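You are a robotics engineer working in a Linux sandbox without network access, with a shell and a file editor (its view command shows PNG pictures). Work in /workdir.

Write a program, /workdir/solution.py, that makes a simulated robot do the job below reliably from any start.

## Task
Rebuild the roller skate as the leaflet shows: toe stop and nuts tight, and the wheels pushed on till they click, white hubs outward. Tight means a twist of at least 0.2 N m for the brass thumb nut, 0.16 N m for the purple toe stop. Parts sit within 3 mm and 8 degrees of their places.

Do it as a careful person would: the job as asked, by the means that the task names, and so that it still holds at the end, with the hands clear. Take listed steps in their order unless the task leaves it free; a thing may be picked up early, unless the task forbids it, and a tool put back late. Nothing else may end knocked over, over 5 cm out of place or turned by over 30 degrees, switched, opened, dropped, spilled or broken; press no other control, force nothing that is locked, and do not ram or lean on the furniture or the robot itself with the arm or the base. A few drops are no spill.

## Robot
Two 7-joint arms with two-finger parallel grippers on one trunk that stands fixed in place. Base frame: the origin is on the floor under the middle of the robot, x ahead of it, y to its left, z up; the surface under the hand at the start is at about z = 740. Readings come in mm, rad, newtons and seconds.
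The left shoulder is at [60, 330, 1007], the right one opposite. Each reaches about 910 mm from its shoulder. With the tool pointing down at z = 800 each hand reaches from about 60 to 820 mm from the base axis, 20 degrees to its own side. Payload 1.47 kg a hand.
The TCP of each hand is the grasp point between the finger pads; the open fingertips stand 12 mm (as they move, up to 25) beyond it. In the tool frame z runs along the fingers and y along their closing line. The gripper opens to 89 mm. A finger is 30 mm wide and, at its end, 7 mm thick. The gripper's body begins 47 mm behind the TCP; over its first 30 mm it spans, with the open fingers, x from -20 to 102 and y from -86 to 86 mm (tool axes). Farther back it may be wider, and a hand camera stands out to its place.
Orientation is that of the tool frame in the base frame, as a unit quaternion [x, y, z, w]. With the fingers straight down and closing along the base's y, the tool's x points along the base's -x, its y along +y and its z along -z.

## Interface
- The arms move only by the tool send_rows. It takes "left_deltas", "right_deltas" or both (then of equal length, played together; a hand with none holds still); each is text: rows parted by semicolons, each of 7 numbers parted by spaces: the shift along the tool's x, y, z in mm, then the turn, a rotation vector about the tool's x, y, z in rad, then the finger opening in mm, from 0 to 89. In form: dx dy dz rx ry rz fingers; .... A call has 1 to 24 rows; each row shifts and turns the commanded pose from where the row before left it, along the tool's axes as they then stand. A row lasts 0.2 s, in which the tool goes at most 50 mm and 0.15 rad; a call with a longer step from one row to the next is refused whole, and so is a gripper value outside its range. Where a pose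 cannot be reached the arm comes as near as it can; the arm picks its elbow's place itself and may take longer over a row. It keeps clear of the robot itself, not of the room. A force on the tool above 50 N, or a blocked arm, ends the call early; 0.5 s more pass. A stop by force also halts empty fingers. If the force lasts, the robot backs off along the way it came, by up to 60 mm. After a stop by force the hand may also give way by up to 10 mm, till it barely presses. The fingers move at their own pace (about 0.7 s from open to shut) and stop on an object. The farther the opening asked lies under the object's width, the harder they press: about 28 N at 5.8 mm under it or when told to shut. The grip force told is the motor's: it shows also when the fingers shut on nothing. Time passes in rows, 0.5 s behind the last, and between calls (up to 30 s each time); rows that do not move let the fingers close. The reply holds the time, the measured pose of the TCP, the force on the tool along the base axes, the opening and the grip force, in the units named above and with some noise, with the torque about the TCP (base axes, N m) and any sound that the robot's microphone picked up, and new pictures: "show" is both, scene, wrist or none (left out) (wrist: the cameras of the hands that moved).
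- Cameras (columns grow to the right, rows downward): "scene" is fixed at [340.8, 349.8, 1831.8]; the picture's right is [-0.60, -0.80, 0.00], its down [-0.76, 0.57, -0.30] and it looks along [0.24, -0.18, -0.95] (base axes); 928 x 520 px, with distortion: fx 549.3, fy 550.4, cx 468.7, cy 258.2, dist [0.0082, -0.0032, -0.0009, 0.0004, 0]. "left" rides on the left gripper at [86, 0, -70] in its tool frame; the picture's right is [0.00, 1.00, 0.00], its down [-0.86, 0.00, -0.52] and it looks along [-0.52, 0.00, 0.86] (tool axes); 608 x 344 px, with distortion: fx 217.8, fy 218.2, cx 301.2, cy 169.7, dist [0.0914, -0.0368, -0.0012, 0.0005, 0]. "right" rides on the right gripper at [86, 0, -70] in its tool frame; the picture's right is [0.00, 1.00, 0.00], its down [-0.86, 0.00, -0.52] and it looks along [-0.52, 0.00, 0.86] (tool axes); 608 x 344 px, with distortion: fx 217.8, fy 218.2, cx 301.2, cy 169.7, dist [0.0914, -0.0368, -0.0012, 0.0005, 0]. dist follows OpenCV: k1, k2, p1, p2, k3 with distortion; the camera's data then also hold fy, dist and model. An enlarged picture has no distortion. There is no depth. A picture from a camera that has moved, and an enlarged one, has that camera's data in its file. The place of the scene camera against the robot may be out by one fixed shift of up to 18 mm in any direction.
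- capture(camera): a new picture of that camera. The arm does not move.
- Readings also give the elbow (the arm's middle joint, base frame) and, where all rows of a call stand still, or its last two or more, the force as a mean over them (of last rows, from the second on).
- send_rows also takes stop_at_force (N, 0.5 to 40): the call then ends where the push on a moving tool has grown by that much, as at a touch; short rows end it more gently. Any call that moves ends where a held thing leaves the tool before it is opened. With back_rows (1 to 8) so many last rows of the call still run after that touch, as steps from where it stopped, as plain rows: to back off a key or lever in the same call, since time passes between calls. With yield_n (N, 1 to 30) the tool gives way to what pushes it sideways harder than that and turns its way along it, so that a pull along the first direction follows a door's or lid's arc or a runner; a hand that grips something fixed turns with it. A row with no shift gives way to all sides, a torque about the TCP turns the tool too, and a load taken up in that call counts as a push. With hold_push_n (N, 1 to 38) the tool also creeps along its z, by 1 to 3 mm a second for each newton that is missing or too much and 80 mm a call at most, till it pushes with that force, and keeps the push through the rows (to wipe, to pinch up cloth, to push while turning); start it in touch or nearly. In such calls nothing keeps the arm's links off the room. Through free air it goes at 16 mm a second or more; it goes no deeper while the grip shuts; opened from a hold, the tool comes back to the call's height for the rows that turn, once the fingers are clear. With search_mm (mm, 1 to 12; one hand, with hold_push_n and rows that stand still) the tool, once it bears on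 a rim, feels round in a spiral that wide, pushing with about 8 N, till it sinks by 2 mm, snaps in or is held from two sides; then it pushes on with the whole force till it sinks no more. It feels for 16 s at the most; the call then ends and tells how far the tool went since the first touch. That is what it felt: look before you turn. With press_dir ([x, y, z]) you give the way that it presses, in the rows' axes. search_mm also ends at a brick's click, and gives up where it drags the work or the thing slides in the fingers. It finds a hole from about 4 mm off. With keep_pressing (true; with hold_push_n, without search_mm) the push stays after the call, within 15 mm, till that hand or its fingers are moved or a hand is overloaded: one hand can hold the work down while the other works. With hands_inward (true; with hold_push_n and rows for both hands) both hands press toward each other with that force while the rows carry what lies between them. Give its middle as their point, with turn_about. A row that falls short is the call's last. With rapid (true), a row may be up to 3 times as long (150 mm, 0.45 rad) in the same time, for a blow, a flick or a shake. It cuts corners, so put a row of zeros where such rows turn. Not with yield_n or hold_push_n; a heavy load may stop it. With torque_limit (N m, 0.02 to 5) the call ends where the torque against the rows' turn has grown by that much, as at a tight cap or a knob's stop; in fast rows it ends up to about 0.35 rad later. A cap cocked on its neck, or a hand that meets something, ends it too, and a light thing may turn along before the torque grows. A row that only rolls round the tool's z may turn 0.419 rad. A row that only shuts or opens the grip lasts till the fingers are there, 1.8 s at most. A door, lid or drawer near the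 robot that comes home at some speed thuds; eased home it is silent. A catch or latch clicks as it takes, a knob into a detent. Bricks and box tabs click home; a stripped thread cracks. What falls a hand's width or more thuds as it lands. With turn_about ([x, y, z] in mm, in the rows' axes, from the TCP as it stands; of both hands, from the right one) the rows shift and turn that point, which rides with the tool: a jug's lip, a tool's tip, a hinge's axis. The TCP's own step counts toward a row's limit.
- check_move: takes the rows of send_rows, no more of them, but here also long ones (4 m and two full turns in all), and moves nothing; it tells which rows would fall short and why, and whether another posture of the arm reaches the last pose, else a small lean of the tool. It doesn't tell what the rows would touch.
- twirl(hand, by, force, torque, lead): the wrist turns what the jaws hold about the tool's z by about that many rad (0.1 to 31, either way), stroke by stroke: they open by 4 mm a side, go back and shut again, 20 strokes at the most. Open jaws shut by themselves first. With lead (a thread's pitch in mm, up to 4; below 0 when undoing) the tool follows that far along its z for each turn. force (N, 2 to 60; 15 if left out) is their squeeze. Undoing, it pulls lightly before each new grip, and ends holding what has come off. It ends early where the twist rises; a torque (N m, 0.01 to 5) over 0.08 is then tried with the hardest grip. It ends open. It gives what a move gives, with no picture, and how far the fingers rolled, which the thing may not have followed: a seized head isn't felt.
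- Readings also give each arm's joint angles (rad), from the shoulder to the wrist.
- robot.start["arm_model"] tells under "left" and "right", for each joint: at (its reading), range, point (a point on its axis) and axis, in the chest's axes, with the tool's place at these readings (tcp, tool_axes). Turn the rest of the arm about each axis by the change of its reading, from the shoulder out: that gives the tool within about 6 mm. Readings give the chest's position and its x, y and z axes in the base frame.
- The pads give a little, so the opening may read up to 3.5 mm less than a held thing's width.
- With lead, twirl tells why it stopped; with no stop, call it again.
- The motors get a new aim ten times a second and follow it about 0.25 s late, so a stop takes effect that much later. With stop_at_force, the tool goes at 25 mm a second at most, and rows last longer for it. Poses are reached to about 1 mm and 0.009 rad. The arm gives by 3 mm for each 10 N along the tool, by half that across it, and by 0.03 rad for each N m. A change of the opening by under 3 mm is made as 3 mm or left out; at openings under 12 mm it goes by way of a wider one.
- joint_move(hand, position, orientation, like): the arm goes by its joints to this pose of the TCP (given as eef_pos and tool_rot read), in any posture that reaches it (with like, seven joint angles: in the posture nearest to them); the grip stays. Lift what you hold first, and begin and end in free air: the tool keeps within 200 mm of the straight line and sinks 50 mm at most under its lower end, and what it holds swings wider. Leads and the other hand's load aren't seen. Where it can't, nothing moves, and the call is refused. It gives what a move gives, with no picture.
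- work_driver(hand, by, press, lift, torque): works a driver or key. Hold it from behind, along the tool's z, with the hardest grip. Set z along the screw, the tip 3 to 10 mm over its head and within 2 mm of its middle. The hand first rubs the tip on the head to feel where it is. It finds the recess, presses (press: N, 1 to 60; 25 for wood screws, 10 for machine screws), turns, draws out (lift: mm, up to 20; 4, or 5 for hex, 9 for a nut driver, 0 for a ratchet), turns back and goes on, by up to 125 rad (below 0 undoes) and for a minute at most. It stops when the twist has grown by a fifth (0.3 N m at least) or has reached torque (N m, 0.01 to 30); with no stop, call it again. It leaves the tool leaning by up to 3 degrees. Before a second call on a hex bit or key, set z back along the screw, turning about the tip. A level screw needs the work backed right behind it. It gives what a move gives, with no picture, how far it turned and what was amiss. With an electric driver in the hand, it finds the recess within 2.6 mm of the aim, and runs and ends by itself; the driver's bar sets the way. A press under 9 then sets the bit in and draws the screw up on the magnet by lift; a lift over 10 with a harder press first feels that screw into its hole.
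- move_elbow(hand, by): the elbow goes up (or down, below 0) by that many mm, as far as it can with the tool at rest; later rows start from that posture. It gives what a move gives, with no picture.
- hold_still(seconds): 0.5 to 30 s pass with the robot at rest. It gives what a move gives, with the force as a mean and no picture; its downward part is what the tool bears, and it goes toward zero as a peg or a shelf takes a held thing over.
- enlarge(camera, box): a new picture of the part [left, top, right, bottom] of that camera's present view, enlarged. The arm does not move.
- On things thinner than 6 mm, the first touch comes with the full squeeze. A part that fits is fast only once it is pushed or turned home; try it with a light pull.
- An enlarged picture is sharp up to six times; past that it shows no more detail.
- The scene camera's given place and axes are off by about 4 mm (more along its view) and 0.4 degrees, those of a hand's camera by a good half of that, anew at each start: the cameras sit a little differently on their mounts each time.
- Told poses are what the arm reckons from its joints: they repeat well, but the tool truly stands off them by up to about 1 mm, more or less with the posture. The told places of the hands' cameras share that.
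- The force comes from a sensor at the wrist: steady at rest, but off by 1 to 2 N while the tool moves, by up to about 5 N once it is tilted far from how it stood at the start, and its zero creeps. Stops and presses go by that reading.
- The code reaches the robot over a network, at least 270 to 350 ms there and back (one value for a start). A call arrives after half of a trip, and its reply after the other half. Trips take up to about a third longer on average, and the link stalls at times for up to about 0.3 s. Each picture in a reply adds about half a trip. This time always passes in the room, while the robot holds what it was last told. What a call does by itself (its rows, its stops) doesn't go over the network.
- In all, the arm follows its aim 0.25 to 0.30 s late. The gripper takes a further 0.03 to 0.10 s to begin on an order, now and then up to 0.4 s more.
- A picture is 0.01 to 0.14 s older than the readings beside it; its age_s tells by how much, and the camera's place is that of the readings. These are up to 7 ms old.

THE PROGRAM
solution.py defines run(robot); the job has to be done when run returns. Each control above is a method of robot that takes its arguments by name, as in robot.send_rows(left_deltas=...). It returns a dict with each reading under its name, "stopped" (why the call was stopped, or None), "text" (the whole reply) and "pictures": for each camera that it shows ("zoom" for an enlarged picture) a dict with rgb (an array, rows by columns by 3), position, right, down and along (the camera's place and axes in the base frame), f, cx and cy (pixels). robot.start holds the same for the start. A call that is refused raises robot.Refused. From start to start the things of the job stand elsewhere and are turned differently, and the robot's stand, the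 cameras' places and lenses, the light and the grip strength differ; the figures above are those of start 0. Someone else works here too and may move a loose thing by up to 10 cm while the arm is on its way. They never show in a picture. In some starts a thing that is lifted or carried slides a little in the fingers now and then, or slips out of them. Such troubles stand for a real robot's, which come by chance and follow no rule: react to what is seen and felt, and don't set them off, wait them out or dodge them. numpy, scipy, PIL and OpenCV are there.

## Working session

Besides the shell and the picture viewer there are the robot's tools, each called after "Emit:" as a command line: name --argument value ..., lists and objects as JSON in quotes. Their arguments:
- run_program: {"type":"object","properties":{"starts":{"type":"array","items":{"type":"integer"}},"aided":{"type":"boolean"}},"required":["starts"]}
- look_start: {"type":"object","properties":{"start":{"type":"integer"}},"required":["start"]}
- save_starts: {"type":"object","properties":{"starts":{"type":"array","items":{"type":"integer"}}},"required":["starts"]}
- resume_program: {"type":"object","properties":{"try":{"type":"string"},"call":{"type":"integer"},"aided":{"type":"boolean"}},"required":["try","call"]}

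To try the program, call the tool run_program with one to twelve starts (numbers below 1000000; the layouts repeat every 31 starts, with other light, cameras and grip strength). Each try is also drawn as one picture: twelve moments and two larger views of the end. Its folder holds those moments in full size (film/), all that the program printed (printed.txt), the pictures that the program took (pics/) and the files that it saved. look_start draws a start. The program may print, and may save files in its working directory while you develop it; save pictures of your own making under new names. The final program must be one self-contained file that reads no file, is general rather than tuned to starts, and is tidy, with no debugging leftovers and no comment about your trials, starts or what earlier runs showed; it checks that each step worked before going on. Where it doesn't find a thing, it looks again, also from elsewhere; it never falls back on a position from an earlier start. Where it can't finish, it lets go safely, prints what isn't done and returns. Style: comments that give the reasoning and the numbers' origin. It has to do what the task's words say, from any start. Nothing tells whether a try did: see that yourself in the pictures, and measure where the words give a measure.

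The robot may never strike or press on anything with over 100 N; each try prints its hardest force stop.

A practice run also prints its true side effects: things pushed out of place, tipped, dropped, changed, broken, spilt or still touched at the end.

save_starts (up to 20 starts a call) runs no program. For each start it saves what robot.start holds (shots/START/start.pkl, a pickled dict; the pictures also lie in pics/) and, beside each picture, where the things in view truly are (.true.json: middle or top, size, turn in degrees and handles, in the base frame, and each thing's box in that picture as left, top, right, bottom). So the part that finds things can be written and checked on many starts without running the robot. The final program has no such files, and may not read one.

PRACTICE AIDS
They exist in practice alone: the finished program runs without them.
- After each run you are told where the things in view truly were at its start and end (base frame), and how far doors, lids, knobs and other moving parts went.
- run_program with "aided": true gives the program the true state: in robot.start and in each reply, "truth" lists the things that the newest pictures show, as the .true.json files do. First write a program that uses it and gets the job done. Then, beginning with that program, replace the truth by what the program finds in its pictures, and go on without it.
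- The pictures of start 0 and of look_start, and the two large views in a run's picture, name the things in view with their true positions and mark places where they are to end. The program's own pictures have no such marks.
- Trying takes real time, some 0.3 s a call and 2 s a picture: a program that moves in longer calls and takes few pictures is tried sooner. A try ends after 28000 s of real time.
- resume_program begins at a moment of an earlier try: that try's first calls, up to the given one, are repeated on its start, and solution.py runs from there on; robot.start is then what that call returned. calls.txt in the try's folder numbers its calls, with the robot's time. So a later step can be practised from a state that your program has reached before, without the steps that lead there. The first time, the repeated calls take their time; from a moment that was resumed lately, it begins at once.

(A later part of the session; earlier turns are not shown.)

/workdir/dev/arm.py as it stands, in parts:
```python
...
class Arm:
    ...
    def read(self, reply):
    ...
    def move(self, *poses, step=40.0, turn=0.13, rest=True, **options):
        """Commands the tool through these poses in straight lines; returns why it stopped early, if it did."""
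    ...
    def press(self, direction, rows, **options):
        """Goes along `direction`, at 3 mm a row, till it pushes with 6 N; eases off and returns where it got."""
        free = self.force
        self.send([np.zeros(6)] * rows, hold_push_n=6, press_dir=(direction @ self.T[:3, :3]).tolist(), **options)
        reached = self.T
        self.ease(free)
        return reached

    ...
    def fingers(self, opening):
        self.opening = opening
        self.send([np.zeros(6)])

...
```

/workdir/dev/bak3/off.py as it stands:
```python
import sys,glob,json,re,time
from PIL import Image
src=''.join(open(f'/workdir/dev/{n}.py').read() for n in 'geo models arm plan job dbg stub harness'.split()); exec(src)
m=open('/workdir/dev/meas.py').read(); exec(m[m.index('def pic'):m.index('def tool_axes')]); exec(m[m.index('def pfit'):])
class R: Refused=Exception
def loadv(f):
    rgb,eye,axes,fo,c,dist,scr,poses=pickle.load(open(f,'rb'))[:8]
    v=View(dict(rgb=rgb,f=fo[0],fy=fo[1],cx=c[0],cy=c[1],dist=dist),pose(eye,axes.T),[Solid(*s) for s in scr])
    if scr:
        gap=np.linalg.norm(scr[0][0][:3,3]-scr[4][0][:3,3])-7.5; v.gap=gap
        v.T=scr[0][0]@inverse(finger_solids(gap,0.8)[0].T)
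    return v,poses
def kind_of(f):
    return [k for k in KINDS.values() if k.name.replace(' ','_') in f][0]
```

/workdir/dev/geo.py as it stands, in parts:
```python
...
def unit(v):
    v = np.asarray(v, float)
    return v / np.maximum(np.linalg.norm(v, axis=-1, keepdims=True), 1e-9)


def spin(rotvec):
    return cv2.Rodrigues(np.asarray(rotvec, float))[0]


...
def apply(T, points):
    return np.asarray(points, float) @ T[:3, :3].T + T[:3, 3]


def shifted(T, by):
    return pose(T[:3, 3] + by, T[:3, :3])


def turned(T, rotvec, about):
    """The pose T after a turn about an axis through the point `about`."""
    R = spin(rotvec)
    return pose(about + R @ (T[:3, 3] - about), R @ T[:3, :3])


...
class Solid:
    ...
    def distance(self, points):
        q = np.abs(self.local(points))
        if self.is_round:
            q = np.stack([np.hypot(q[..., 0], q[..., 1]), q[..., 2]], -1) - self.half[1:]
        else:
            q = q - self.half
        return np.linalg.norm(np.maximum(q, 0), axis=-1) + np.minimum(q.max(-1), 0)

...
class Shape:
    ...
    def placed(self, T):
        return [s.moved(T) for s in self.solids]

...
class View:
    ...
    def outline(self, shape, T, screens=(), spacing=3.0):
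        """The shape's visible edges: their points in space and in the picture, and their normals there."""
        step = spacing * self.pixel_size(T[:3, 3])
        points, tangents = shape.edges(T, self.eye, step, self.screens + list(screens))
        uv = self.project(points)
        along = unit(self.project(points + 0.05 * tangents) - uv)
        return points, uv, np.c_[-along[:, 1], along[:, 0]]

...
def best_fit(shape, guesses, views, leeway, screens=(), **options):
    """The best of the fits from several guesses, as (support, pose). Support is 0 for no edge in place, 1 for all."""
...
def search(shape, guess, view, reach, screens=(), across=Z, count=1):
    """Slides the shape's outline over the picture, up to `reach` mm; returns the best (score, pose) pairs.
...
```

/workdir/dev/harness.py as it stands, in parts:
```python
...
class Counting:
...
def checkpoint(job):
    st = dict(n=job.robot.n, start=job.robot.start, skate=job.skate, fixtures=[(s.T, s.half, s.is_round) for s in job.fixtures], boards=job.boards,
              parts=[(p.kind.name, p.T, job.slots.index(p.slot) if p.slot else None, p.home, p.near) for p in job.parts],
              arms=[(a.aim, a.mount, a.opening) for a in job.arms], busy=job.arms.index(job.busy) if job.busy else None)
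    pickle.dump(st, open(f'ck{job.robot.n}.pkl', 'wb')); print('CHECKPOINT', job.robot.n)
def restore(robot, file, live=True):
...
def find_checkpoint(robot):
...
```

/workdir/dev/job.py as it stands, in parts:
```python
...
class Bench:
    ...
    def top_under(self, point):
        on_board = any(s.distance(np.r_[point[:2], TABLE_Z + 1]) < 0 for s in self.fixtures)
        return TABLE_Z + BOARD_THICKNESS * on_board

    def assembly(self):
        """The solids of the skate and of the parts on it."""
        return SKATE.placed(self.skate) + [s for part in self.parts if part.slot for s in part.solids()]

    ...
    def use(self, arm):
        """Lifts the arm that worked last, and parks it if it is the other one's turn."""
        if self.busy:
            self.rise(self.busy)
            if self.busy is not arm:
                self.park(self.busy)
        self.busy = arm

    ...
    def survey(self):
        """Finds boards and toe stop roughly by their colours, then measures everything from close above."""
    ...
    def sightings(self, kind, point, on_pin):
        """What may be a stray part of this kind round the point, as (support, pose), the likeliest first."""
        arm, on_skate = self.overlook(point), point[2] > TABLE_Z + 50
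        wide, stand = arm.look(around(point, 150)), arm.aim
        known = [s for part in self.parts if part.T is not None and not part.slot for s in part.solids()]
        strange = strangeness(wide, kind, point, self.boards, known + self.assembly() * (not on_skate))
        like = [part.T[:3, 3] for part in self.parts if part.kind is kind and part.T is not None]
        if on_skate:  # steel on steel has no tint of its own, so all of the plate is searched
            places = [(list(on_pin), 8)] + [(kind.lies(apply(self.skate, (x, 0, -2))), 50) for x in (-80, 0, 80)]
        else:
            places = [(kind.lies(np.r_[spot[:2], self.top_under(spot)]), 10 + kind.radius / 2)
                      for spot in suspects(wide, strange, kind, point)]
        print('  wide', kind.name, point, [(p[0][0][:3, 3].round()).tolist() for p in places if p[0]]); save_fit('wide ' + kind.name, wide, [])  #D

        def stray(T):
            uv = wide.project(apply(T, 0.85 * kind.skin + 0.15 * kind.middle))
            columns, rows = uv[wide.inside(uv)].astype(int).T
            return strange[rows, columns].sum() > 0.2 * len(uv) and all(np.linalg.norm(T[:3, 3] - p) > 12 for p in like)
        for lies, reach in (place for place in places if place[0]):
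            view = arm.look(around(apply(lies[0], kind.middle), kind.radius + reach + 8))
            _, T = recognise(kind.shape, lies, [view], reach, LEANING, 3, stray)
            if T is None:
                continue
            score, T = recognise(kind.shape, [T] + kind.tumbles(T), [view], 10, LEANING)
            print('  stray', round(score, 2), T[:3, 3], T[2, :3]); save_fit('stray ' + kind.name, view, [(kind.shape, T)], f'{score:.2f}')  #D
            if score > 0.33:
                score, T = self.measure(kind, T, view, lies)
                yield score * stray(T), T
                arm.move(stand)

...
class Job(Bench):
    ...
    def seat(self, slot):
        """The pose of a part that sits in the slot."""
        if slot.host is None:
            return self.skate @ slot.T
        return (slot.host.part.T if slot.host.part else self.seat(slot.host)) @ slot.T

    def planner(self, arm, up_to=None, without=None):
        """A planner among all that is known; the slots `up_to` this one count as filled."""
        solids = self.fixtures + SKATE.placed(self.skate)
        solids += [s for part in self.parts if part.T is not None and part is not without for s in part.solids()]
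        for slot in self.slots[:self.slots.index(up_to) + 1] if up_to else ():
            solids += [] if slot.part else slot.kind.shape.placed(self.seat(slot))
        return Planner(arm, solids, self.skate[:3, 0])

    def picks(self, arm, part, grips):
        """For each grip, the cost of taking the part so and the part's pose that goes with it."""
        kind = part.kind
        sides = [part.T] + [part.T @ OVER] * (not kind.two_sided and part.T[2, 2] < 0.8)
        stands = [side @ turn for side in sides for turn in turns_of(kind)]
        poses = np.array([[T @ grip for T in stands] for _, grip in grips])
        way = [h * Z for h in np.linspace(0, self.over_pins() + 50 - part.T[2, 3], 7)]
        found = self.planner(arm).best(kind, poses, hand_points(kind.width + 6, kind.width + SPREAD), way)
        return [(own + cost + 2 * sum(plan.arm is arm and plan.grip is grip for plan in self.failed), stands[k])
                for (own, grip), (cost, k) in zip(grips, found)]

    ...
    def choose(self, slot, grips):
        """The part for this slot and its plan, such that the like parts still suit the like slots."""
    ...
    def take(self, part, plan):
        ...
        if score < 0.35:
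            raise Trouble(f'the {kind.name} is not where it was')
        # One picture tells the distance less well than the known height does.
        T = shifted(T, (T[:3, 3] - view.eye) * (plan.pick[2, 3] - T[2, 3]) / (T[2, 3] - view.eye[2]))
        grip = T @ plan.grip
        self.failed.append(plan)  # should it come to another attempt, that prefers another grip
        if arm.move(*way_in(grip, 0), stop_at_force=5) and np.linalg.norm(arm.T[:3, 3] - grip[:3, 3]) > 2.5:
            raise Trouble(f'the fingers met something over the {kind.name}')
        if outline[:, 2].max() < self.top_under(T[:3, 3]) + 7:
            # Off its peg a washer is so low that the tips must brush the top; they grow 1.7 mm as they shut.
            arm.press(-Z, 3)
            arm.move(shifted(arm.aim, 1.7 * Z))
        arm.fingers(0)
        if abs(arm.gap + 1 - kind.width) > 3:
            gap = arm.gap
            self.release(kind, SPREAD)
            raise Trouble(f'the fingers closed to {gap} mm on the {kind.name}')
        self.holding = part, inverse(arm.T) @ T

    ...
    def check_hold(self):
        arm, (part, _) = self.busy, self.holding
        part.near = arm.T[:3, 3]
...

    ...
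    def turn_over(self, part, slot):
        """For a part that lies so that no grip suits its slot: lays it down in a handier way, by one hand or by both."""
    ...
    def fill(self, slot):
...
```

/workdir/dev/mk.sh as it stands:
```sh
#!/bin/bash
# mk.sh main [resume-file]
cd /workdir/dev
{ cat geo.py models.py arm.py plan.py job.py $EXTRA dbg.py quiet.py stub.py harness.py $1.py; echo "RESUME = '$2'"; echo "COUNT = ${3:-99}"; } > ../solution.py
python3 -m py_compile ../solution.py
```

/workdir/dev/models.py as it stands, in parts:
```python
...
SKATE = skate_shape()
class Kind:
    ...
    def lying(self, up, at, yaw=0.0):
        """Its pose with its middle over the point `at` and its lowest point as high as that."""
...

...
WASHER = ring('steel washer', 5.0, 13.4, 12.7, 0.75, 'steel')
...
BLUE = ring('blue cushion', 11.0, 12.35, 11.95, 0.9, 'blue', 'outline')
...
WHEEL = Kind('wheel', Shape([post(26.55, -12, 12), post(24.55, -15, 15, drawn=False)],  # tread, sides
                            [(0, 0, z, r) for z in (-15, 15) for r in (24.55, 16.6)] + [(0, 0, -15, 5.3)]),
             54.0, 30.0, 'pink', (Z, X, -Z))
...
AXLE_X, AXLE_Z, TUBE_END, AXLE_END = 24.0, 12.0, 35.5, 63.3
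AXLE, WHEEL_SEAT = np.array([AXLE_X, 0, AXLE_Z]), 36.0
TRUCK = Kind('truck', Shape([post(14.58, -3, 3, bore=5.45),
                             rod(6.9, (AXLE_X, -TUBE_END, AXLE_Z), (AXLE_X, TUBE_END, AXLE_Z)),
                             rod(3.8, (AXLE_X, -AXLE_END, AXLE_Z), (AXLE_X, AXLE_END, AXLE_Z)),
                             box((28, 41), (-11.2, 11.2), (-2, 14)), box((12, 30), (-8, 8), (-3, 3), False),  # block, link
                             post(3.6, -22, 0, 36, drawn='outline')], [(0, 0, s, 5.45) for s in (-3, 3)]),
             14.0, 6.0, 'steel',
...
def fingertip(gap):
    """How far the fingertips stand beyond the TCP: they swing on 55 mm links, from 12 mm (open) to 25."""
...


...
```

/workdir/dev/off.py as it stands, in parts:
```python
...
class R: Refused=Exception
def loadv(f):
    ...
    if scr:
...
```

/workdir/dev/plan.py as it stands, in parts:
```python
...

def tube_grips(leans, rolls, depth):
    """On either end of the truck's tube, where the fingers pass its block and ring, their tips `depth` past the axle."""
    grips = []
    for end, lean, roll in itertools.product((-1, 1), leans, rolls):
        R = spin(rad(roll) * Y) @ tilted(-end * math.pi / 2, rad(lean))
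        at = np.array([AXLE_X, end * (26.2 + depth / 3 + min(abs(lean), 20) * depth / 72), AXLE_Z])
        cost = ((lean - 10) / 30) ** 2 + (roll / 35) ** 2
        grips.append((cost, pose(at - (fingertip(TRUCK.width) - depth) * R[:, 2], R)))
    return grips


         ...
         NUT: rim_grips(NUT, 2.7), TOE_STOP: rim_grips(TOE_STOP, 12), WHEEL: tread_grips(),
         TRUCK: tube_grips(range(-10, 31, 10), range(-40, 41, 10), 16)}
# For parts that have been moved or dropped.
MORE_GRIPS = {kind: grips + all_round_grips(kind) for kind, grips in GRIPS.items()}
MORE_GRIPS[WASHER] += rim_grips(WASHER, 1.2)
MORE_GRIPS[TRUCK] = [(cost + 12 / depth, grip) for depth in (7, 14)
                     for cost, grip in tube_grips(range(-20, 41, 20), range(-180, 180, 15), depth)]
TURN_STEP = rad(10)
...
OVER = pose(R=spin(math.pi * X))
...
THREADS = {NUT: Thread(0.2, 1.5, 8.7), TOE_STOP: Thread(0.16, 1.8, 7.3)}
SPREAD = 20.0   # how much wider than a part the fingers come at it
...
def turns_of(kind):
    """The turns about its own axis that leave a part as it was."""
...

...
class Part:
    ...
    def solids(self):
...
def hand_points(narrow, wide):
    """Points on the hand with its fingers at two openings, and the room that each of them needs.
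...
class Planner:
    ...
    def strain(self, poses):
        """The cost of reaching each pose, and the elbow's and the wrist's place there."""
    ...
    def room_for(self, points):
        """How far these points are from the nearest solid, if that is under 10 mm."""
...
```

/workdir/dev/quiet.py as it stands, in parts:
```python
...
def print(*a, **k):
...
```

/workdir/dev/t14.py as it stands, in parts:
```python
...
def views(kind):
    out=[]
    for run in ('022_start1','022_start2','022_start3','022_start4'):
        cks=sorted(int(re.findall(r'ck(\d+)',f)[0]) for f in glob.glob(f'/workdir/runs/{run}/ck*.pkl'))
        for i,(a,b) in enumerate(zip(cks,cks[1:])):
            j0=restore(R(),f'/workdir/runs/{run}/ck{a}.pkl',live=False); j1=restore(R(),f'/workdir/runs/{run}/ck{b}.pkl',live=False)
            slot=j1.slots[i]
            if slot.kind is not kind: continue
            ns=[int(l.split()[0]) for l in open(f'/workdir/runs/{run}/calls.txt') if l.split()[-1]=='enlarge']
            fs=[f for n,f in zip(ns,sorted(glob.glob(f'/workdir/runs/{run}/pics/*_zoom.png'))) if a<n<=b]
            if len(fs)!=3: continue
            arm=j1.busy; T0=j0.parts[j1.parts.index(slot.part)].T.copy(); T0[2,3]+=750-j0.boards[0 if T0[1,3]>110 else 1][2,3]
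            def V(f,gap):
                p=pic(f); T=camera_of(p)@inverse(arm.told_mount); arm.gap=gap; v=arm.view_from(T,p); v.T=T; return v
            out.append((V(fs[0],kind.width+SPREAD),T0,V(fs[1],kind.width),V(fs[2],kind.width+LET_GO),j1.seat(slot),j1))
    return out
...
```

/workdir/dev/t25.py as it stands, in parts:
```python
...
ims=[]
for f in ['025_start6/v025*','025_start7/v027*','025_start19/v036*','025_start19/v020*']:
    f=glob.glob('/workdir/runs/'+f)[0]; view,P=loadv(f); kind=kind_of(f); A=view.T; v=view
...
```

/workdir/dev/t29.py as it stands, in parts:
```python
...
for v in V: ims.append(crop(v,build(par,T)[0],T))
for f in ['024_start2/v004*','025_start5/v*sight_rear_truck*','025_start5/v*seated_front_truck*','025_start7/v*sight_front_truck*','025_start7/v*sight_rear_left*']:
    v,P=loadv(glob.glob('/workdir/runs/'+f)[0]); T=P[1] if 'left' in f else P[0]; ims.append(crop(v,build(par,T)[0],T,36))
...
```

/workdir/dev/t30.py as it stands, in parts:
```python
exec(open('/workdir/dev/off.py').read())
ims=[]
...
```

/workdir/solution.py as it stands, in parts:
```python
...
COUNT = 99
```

```bash
cd /workdir/dev
cat > t31.py <<'EOF'
exec(open('/workdir/dev/off.py').read())
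for run in ('025_start5','025_start7','025_start19','025_start6'):
    ck=sorted(glob.glob(f'/workdir/runs/{run}/ck*.pkl'),key=lambda f:int(f.split('ck')[-1][:-4]))[-1]; job=restore(R(),ck,live=False)
    out=[]
    for s in job.slots[1:11]:
        f=glob.glob(f'/workdir/runs/{run}/v*seated_{s.name.replace(" ","_")}.pkl')
        if not f or not s.part: continue
        v,P=loadv(f[-1]); seat=s.part.T
        scr=SKATE.placed(job.skate)+[x for q in job.slots[:job.slots.index(s)] for x in q.part.solids()]
        G=[seat]+[T for _,T in search(s.kind.shape,seat,v,5,scr)]
        sc,T=best_fit(s.kind.shape,G,[v],(2,2,2,.03,.03,.03),scr)
        out.append(f'{s.kind.name[:3]} {sc:.2f} {(T[:3,3]-seat[:3,3]).round(1)}')
    print(run,*out,sep='\n  ')
EOF
python3 t31.py | paste - - - -
cat > e14.py <<'EOF'

import random
def truth_near(job, part):
    r = job.robot.capture(camera=job.busy.name)
    if 'truth' not in r: return
    L = r['truth']['things'] if isinstance(r['truth'], dict) else r['truth']
    L = [t for t in L if part.kind.name.split()[-1] in t['name']]
    if L and part.T is not None:
        t = min(L, key=lambda t: np.linalg.norm(np.array(t['centre']) - part.T[:3, 3]))
        print('NOTE found', part.kind.name, part.T[:3, 3].round(), 'up', part.T[2, :3].round(2), 'true', t['centre'], t.get('tilt'))
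_hunt, _carry = Job.hunt, Job.carry
def hunt(self, part, *a):
    _hunt(self, part, *a); truth_near(self, part)
def carry(self, goal):
    if not DROP: return _carry(self, goal)
    DROP.pop(); arm, (part, held) = self.busy, self.holding
    h, a, tilt = RNG.uniform(90, 220), RNG.uniform(0, 6.3), RNG.uniform(0, 0.5)
    inward = (self.skate[:3, 3] - arm.aim[:3, 3]) * (1, 1, 0) * RNG.uniform(0, 0.25)
    top = shifted(turned(arm.aim, tilt * spin(a * Z)[:, 0], arm.aim[:3, 3]), h * Z + inward * (h > 190))
    arm.move(shifted(arm.aim, 5 * Z), shifted(arm.aim, 18 * Z), shifted(arm.aim, 60 * Z), top)
    print('NOTE drop', part.kind.name, arm.T[:3, 3].round(), round(tilt, 2))
    arm.fingers(part.kind.width + 25); arm.fingers(0); self.check_hold()
def run(robot):
    global DROP, RNG
    Job.hunt, Job.carry = hunt, carry
    DROP = []
    ck = find_checkpoint(robot)
    if ck: job = restore(robot, ck)
    else:
        job = Job(Counting(robot, robot.start, 0)); job.survey()
    try:
        for slot in [s for s in job.slots if not s.part][:COUNT]:
            checkpoint(job)
            RNG = random.Random(int(job.boards[0][0, 3] / 5) * 100 + job.slots.index(slot))
            DROP = [1]
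            job.fill(slot)
        checkpoint(job)
        print('ALL DONE', [s.name for s in job.slots if (s.kind in THREADS or s.kind is WHEEL) and not s.fast])
    except Defeat as why:
        print('DEFEAT', why)
    job.use(None)
EOF
cat > t32.py <<'EOF'
exec(open('/workdir/dev/off.py').read())
job=restore(R(),'/workdir/runs/022_start2/ck173.pkl' if os.path.exists('/workdir/runs/022_start2/ck173.pkl') else '/workdir/runs/024_start2/ck177.pkl',live=False)
class Stop(Exception): pass
def take(part,plan): raise Stop
job.take=take
def test(kind,slot,up,at,yaw):
    part=[p for p in job.parts if p.kind is kind and not p.slot][-1]; old=part.T
    part.T=kind.lying(unit(up),np.array(at,float),yaw); t0=time.time()
    p,plan=job.choose(slot,MORE_GRIPS[kind]); print(kind.name,up,at,'direct',round(plan.cost,1),plan.arm.name,p is part,round(time.time()-t0,1)); t0=time.time()
    try: job.turn_over(part,slot)
    except Stop: pass
    except Defeat as e: print(e)
    print('   ',round(time.time()-t0,1)); part.T=old
S={s.name:s for s in job.slots}; print([s.name for s in job.slots if s.part][-1],[b[:3,3] for b in job.boards])
at=apply(job.boards[1],(-48,-30,0))
for yaw in (0.3,2): test(TRUCK,S['front truck'],(0.38,0,-0.92),at,yaw)
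test(TRUCK,S['front truck'],(0.39,0.43,0.81),at,1)
test(WHEEL,job.slots[-1],-Z,at,0)
test(BLUE,S['rear blue cushion'],X,at,1)
test(BLUE,S['rear blue cushion'],Z,at,1)
EOF
python3 t32.py
```

```text
025_start5	  ste 0.57 [-0.6 -0.1  0.6]	  ste 0.75 [-0.3 -1.  -0.5]	  ora 0.62 [-1.2  0.6 -0.1]
  ora 0.68 [-0.  -1.  -0.2]	  tru 0.63 [-0.3  0.   0.5]	  tru 0.56 [-0.   0.1  0.2]	  blu 0.62 [0.2 0.9 0.6]
  blu 0.66 [ 0.8 -0.5  0.1]	  ste 0.66 [-0.9 -0.3 -0.2]	  ste 0.69 [ 1.  -0.1  0.1]	025_start7
  ste 0.78 [-0.6  0.5 -0.6]	  ste 0.68 [-1.  -0.9 -1.7]	  ora 0.73 [-1.  -0.3 -0.9]	  ora 0.60 [ 0.3 -0.2 -2.2]
  tru 0.70 [-0.1  0.2  0. ]	  tru 0.66 [-0.  -0.   0.5]	  blu 0.68 [-0.3 -0.  -0.4]	  blu 0.59 [-0.4 -0.5  0. ]
  ste 0.83 [ 0.5 -0.8  0.3]	  ste 0.78 [ 0.6  0.1 -1.6]	025_start19	  ste 0.67 [-0.5  0.4  0.4]
  ste 0.67 [-0.1  0.3  1.3]	  ora 0.73 [-1.   0.2  1. ]	  ora 0.69 [-0.2  0.2  0.7]	  tru 0.72 [-0.2 -0.1 -0.1]
  tru 0.69 [-0.   0.1  0.1]	  blu 0.71 [0.4 0.4 0.6]	  blu 0.68 [ 1.5 -1.9  1. ]	  ste 0.76 [-0.5  0.2  0.6]
  ste 0.70 [ 0.8 -0.2  0.8]	025_start6	  ste 0.78 [ 1.  -0.3  1. ]	  ste 0.58 [-0.6 -1.  -1. ]
  ora 0.76 [ 1.3 -0.3 -0.4]			
rear truck [array([722.66, 473.24, 750.78]), array([ 774.01, -244.98,  750.96])]
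truck (0.38, 0, -0.92) [ 732.33 -283.28  750.96] direct inf left True 0.6
a truck lies where the fingers cannot get at it
    0.2
truck (0.38, 0, -0.92) [ 732.33 -283.28  750.96] direct inf left True 0.6
a truck lies where the fingers cannot get at it
    0.2
truck (0.39, 0.43, 0.81) [ 732.33 -283.28  750.96] direct 4.1 right True 0.6
== turn over truck: right cost 6.46 z [ 0.38  0.21 -0.9 ] None
    2.2
wheel [-0. -0. -1.] [ 732.33 -283.28  750.96] direct 3.2 left False 8.4
== turn over wheel: right cost 14.73 z [ 0.3   0.17 -0.94] ('hand', array([-0.06,  0.98, -0.16]), array([-0.06, -0.98, -0.16]), array([ 579.9 ,    0.  , 1130.65]))
    6.2Traceback (most recent call last):
  File "/workdir/dev/t32.py", line 19, in <module>
    test(BLUE,S['rear blue cushion'],X,at,1)
    ~~~~^^^^^^^^^^^^^^^^^^^^^^^^^^^^^^^^^^^^
  File "/workdir/dev/t32.py", line 9, in test
    p,plan=job.choose(slot,MORE_GRIPS[kind]); print(kind.name,up,at,'direct',round(plan.cost,1),plan.arm.name,p is part,round(time.time()-t0,1)); t0=time.time()
           ~~~~~~~~~~^^^^^^^^^^^^^^^^^^^^^^^
  File "<string>", line 1298, in choose
  File "<string>", line 1272, in picks
TypeError: can't multiply sequence by non-int of type 'numpy.bool'
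```

```bash
cd /workdir/dev
python3 - <<'EOF'
j=open('job.py').read()
j=j.replace("""        sides = [part.T] + [part.T @ OVER] * (not kind.two_sided and part.T[2, 2] < 0.8)
""","""        sides = [part.T] if kind.two_sided or part.T[2, 2] > 0.8 else [part.T, part.T @ OVER]
""")
j=j.replace("""        if outline[:, 2].max() < self.top_under(T[:3, 3]) + 7:
            # Off its peg a washer is so low that the tips must brush the top; they grow 1.7 mm as they shut.
            arm.press(-Z, 3)
            arm.move(shifted(arm.aim, 1.7 * Z))
""","""        if outline[:, 2].max() < self.top_under(T[:3, 3]) + 7 or kind is TRUCK and apply(T, AXLE)[2] < self.top_under(T[:3, 3]) + 9:
            # A washer or a tube that lies right on the top: the tips must brush that, and they grow as they shut.
            arm.press(-Z, 3)
            arm.move(shifted(arm.aim, (fingertip(kind.width) - fingertip(arm.gap) + 0.3) * Z))
""")
j=j.replace("self.assembly() * (not on_skate)","([] if on_skate else self.assembly())")
open('job.py','w').write(j)
p=open('plan.py').read()
p=p.replace("for depth in (7, 14)\n                     for cost, grip in tube_grips(range(-20, 41, 20), range(-180, 180, 15), depth)]","for depth in (3.5, 8, 14)\n                     for cost, grip in tube_grips(range(-20, 41, 20), range(-180, 180, 15), depth)]")
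open('plan.py','w').write(p)
EOF
python3 t32.py
```

```text
rear truck [array([722.66, 473.24, 750.78]), array([ 774.01, -244.98,  750.96])]
truck (0.38, 0, -0.92) [ 732.33 -283.28  750.96] direct inf left True 0.8
a truck lies where the fingers cannot get at it
    0.3
truck (0.38, 0, -0.92) [ 732.33 -283.28  750.96] direct inf left True 0.8
a truck lies where the fingers cannot get at it
    0.3
truck (0.39, 0.43, 0.81) [ 732.33 -283.28  750.96] direct 4.1 right True 0.8
== turn over truck: right cost 6.46 z [ 0.38  0.21 -0.9 ] None
    2.2
wheel [-0. -0. -1.] [ 732.33 -283.28  750.96] direct 3.2 left False 8.1
== turn over wheel: right cost 14.73 z [ 0.3   0.17 -0.94] ('hand', array([-0.06,  0.98, -0.16]), array([-0.06, -0.98, -0.16]), array([ 579.9 ,    0.  , 1130.65]))
    5.8
blue cushion [1. 0. 0.] [ 732.33 -283.28  750.96] direct 2.0 left False 4.1
a blue cushion lies where the fingers cannot get at it
    1.4
blue cushion [0. 0. 1.] [ 732.33 -283.28  750.96] direct 2.0 left False 3.2
== turn over blue cushion: right cost 5.56 z [ 0.33  0.1  -0.94] None
    1.5
```

```bash
cd /workdir/dev
cat > t33.py <<'EOF'
exec(open('/workdir/dev/off.py').read())
job=restore(R(),'/workdir/runs/024_start2/ck177.pkl',live=False)
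rng=np.random.default_rng(0)
def ok(part):
    return min(c for arm in job.arms for c,_ in job.picks(arm,part,MORE_GRIPS[part.kind]))
for kind,ups in ((TRUCK,TRUCK.ups[[1,3,4]]),(BLUE,[Z,X]),(WASHER,[Z]),(WHEEL,[Z,X])):
    part=[p for p in job.parts if p.kind is kind and not p.slot][-1]; home=part.T
    for up in ups:
        res=[]
        while len(res)<int(sys.argv[1]):
            at=apply(home,kind.middle)+np.r_[rng.normal(0,35,2),0]; at[2]=job.top_under(at)
            part.T=None; pl=job.planner(job.arms[0]); T=kind.lying(up,at,rng.uniform(0,6.3))
            if pl.room_for(apply(T,kind.skin)+0.5*Z)<0.1: continue
            part.T=T; res.append(ok(part))
        print(kind.name,up,np.isfinite(res).mean(),np.round(res,0))
    part.T=home
EOF
time python3 t33.py 14
```

```text
truck [0.39 0.43 0.81] 1.0 [3. 3. 3. 2. 2. 3. 3. 3. 3. 3. 3. 2. 3. 3.]
truck [-1. -0. -0.] 0.7857142857142857 [10.  9.  9.  9. 10. 14. inf inf  9.  9. 14. inf  9.  9.]
truck [ 0.38  0.   -0.92] 0.0 [inf inf inf inf inf inf inf inf inf inf inf inf inf inf]
blue cushion [0. 0. 1.] 1.0 [2. 1. 1. 2. 1. 2. 1. 2. 1. 2. 2. 2. 2. 2.]
blue cushion [1. 0. 0.] 0.0 [inf inf inf inf inf inf inf inf inf inf inf inf inf inf]
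steel washer [0. 0. 1.] 0.8571428571428571 [ 3. inf  3.  3.  3.  3.  2. inf  3.  2.  3.  3.  3.  2.]
wheel [0. 0. 1.] 1.0 [4. 4. 4. 4. 4. 4. 4. 4. 4. 4. 4. 4. 4. 4.]
wheel [1. 0. 0.] 1.0 [3. 2. 2. 4. 2. 2. 2. 2. 2. 3. 2. 2. 1. 2.]
real	1m34.038s
user	1m32.404s
sys	0m0.827s
```

```bash
cd /workdir/dev
cat > t34.py <<'EOF'
exec(open('/workdir/dev/off.py').read())
job=restore(R(),'/workdir/runs/024_start2/ck177.pkl',live=False)
arm=job.arms[1]
for kind,up in ((TRUCK,TRUCK.ups[4]),(BLUE,X)):
    part=[p for p in job.parts if p.kind is kind and not p.slot][-1]; home=part.T
    part.T=kind.lying(up,np.array([560,-60,740.]),1.0); pl=job.planner(arm)
    local,needs=hand_points(kind.width+6,kind.width+SPREAD); out=[]
    print(part.T, apply(part.T,AXLE))
    for c,g in MORE_GRIPS[kind]:
        for turn in turns_of(kind):
            T=part.T@turn@g
            if T[2,2]>-0.97: continue
            P=apply(T,local); D=np.array([s.distance(P)/needs for s in pl.solids]); k,i=np.unravel_index(D.argmin(),D.shape)
            out.append((D.min(),k,local[i],pl.solids[k].half,pl.strain(T[None])[0]))
    for o in sorted(out,key=lambda o:-o[0])[:5]: print(o)
    part.T=home
EOF
python3 t34.py
```

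```text
[[  0.5    0.84   0.21 547.04]
 [  0.78  -0.54   0.32 -80.19]
 [  0.38   0.    -0.92 748.81]
 [  0.     0.     0.     1.  ]] [561.5  -57.67 746.88]
(np.float64(-0.6077178525925331), np.int64(76), array([15.  , 24.5 , 18.08]), array([14.58, 14.58,  3.  ]), array([0.21]))
(np.float64(-0.6077178525925517), np.int64(76), array([ 15.  , -24.5 ,  18.08]), array([14.58, 14.58,  3.  ]), array([0.23]))
(np.float64(-0.6939718274067079), np.int64(76), array([ 15.  , -24.5 ,  24.42]), array([14.58, 14.58,  3.  ]), array([0.18]))
(np.float64(-0.6939718274067133), np.int64(76), array([15.  , 24.5 , 24.42]), array([14.58, 14.58,  3.  ]), array([0.13]))
(np.float64(-3.679161264077038), np.int64(0), array([-15.  ,  24.5 ,  24.42]), array([2000., 2000.,  370.]), array([0.22]))
[[  0.    -0.84  -0.54 560.  ]
 [  0.     0.54  -0.84 -60.  ]
 [  1.     0.     0.   752.11]
 [  0.     0.     0.     1.  ]] [553.52 -70.1  776.11]
(np.float64(3.083060131313305), np.int64(70), array([ 3.  , 15.35, 18.3 ]), array([12.35, 12.35,  4.6 ]), array([0.18]))
(np.float64(3.083060131313305), np.int64(70), array([ -3.  , -15.35,  18.3 ]), array([12.35, 12.35,  4.6 ]), array([0.14]))
(np.float64(3.083060131313305), np.int64(70), array([ 3.  , 15.35, 18.3 ]), array([12.35, 12.35,  4.6 ]), array([0.31]))
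(np.float64(3.083060131313305), np.int64(70), array([ -3.  , -15.35,  18.3 ]), array([12.35, 12.35,  4.6 ]), array([1.31]))
(np.float64(3.083060131313287), np.int64(70), array([  3.  , -15.35,  18.3 ]), array([12.35, 12.35,  4.6 ]), array([0.14]))
```

```bash
cd /workdir/dev
python3 - <<'EOF'
p=open('plan.py').read()
p=p.replace('''def tube_grips(leans, rolls, depth):
    """On either end of the truck's tube, where the fingers pass its block and ring, their tips `depth` past the axle."""''','''def tube_grips(leans, rolls, depth):
    """On either end of the truck's tube, where the fingers pass its block and ring, their tips `depth` past the axle."""''')
p=p.replace("at = np.array([AXLE_X, end * (26.2 + depth / 3 + min(abs(lean), 20) * depth / 72), AXLE_Z])","at = AXLE + end * (31.5 + min(abs(lean), 20) * depth / 72) * Y")
open('plan.py','w').write(p)
EOF
cat > t34.py <<'EOF'
exec(open('/workdir/dev/off.py').read())
job=restore(R(),'/workdir/runs/024_start2/ck177.pkl',live=False)
arm=job.arms[1]
for kind,up in ((TRUCK,TRUCK.ups[4]),(BLUE,X)):
    part=[p for p in job.parts if p.kind is kind and not p.slot][-1]; home=part.T
    for at in ([560,-60,740.],apply(job.boards[1],(-35,0,0))):
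      for yaw in (0,1,2):
        part.T=kind.lying(up,np.array(at),yaw); pl=job.planner(arm)
        print(kind.name,np.sort([c for c,_ in job.picks(arm,part,MORE_GRIPS[kind])])[:8])
    part.T=home
EOF
python3 t34.py
```

```text
truck [inf inf inf inf inf inf inf inf]
truck [inf inf inf inf inf inf inf inf]
truck [inf inf inf inf inf inf inf inf]
truck [inf inf inf inf inf inf inf inf]
truck [inf inf inf inf inf inf inf inf]
truck [inf inf inf inf inf inf inf inf]
blue cushion [3.78 3.78 3.84 3.84 4.08 4.08 4.12 4.12]
blue cushion [3.99 3.99 4.32 4.32 4.56 4.56 4.6  4.6 ]
blue cushion [4.2  4.2  4.41 4.41 4.43 4.43 4.44 4.44]
blue cushion [3.83 3.83 4.79 4.79 6.76 6.76  inf  inf]
blue cushion [inf inf inf inf inf inf inf inf]
blue cushion [5.2  5.2  6.55 6.55 6.55 6.55 7.06 7.06]
```

```bash
cd /workdir/dev
cat > t35.py <<'EOF'
exec(open('/workdir/dev/off.py').read())
job=restore(R(),'/workdir/runs/024_start2/ck177.pkl',live=False)
arm=job.arms[1]
for kind,up in ((TRUCK,TRUCK.ups[4]),):
    part=[p for p in job.parts if p.kind is kind and not p.slot][-1]; home=part.T
    part.T=kind.lying(up,np.array([560,-60,740.]),1.0); pl=job.planner(arm)
    local,needs=hand_points(kind.width+6,kind.width+SPREAD); out=[]
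    for c,g in MORE_GRIPS[kind]:
            T=part.T@g
            if T[2,2]>-0.9: continue
            P=apply(T,local); D=np.array([s.distance(P)/needs for s in pl.solids]); k,i=np.unravel_index(D.argmin(),D.shape)
            out.append((round(D.min(),2),k,local[i],pl.solids[k].half,pl.strain(T[None])[0],T[:3,2],c))
    for o in sorted(out,key=lambda o:-o[0])[:8]: print(o)
EOF
python3 t35.py
```

```text
(np.float64(0.78), np.int64(0), array([-15.  ,  24.5 ,  24.42]), array([2000., 2000.,  370.]), array([0.21]), array([ 0.07,  0.11, -0.99]), 25.764172335600907)
(np.float64(0.78), np.int64(0), array([-15.  , -24.5 ,  24.42]), array([2000., 2000.,  370.]), array([0.23]), array([ 0.07,  0.11, -0.99]), 25.764172335600907)
(np.float64(0.74), np.int64(0), array([-15.  , -24.5 ,  24.42]), array([2000., 2000.,  370.]), array([0.13]), array([-0.07, -0.11, -0.99]), 21.907029478458046)
(np.float64(0.74), np.int64(0), array([-15.  ,  24.5 ,  24.42]), array([2000., 2000.,  370.]), array([0.19]), array([-0.07, -0.11, -0.99]), 21.907029478458046)
(np.float64(-3.68), np.int64(0), array([-15.  ,  24.5 ,  24.42]), array([2000., 2000.,  370.]), array([0.22]), array([ 0.07,  0.11, -0.99]), 23.83560090702948)
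(np.float64(-3.68), np.int64(0), array([-15.  , -24.5 ,  24.42]), array([2000., 2000.,  370.]), array([0.23]), array([ 0.07,  0.11, -0.99]), 23.83560090702948)
(np.float64(-3.73), np.int64(0), array([-15.  , -24.5 ,  24.42]), array([2000., 2000.,  370.]), array([0.13]), array([-0.07, -0.11, -0.99]), 19.97845804988662)
(np.float64(-3.73), np.int64(0), array([-15.  ,  24.5 ,  24.42]), array([2000., 2000.,  370.]), array([0.19]), array([-0.07, -0.11, -0.99]), 19.97845804988662)
```

```bash
cd /workdir/dev
python3 - <<'EOF'
p=open('plan.py').read()
p=p.replace("""MORE_GRIPS[TRUCK] = [(cost + 12 / depth, grip) for depth in (3.5, 8, 14)
                     for cost, grip in tube_grips(range(-20, 41, 20), range(-180, 180, 15), depth)]""","""MORE_GRIPS[TRUCK] = [(min(cost, 2) + 12 / depth, grip) for depth, leans in ((3, [0]), (8, LEANS), (14, LEANS))
                     for cost, grip in tube_grips(leans, range(-180, 180, 10), depth)]""")
p=p.replace("TRUCK: tube_grips(range(-10, 31, 10), range(-40, 41, 10), 16)}","TRUCK: tube_grips(range(-10, 31, 10), range(-40, 41, 10), 16)}\nLEANS = (-30, -15, 0, 15, 30, 45)")
open('plan.py','w').write(p)
EOF
sed -i 's/at\[2\]=job.top_under(at)/at[2]=job.top_under(at); at[2]+=1*(at[2]>745)/' t33.py
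python3 t32.py; time python3 t33.py 14
```

```text
rear truck [array([722.66, 473.24, 750.78]), array([ 774.01, -244.98,  750.96])]
truck (0.38, 0, -0.92) [ 732.33 -283.28  750.96] direct inf left True 1.2
a truck lies where the fingers cannot get at it
    0.5
truck (0.38, 0, -0.92) [ 732.33 -283.28  750.96] direct inf left True 1.3
== turn over truck: right cost 19.13 z [-0.02  0.04 -1.  ] ('hand', array([-0.,  1.,  0.]), array([-0., -1.,  0.]), array([ 579.9 ,   99.  , 1130.65]))
    2.2
truck (0.39, 0.43, 0.81) [ 732.33 -283.28  750.96] direct 4.1 right True 1.4
== turn over truck: right cost 6.16 z [ 0.24  0.31 -0.92] None
    2.3
wheel [-0. -0. -1.] [ 732.33 -283.28  750.96] direct 3.2 left False 7.6
== turn over wheel: right cost 14.73 z [ 0.3   0.17 -0.94] ('hand', array([-0.06,  0.98, -0.16]), array([-0.06, -0.98, -0.16]), array([ 579.9 ,    0.  , 1130.65]))
    6.2
blue cushion [1. 0. 0.] [ 732.33 -283.28  750.96] direct 2.0 left False 4.6
a blue cushion lies where the fingers cannot get at it
    1.7
blue cushion [0. 0. 1.] [ 732.33 -283.28  750.96] direct 2.0 left False 3.7
== turn over blue cushion: right cost 5.56 z [ 0.33  0.1  -0.94] None
    1.9
truck [0.39 0.43 0.81] 1.0 [3. 3. 2. 2. 2. 5. 2. 2. 2. 3. 4. 3. 3. 3.]
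truck [-1. -0. -0.] 0.9285714285714286 [ 5.  4. inf  5.  5.  5. 10.  4.  5.  5.  8.  5.  6.  4.]
truck [ 0.38  0.   -0.92] 0.6428571428571429 [ 7.  8. inf  9. inf  8. inf  8.  5.  9.  9.  9. inf inf]
blue cushion [0. 0. 1.] 1.0 [4. 1. 2. 1. 2. 1. 1. 1. 1. 1. 1. 1. 1. 1.]
blue cushion [1. 0. 0.] 0.35714285714285715 [inf inf inf  6.  4.  7.  4.  6. inf inf inf inf inf inf]
steel washer [0. 0. 1.] 0.9285714285714286 [ 2.  2.  2.  3.  2. inf  2.  3.  2.  2.  2.  2.  4.  2.]
wheel [0. 0. 1.] 1.0 [4. 4. 4. 4. 4. 4. 4. 4. 4. 4. 4. 4. 4. 4.]
wheel [1. 0. 0.] 0.7857142857142857 [ 4.  4. inf  4.  4.  1. inf  5.  4.  2. inf  3.  4.  4.]
real	1m35.337s
user	1m33.658s
sys	0m0.876s
```

```bash
cd /workdir/dev; ./mk.sh e14
```

```text
(no output)
```

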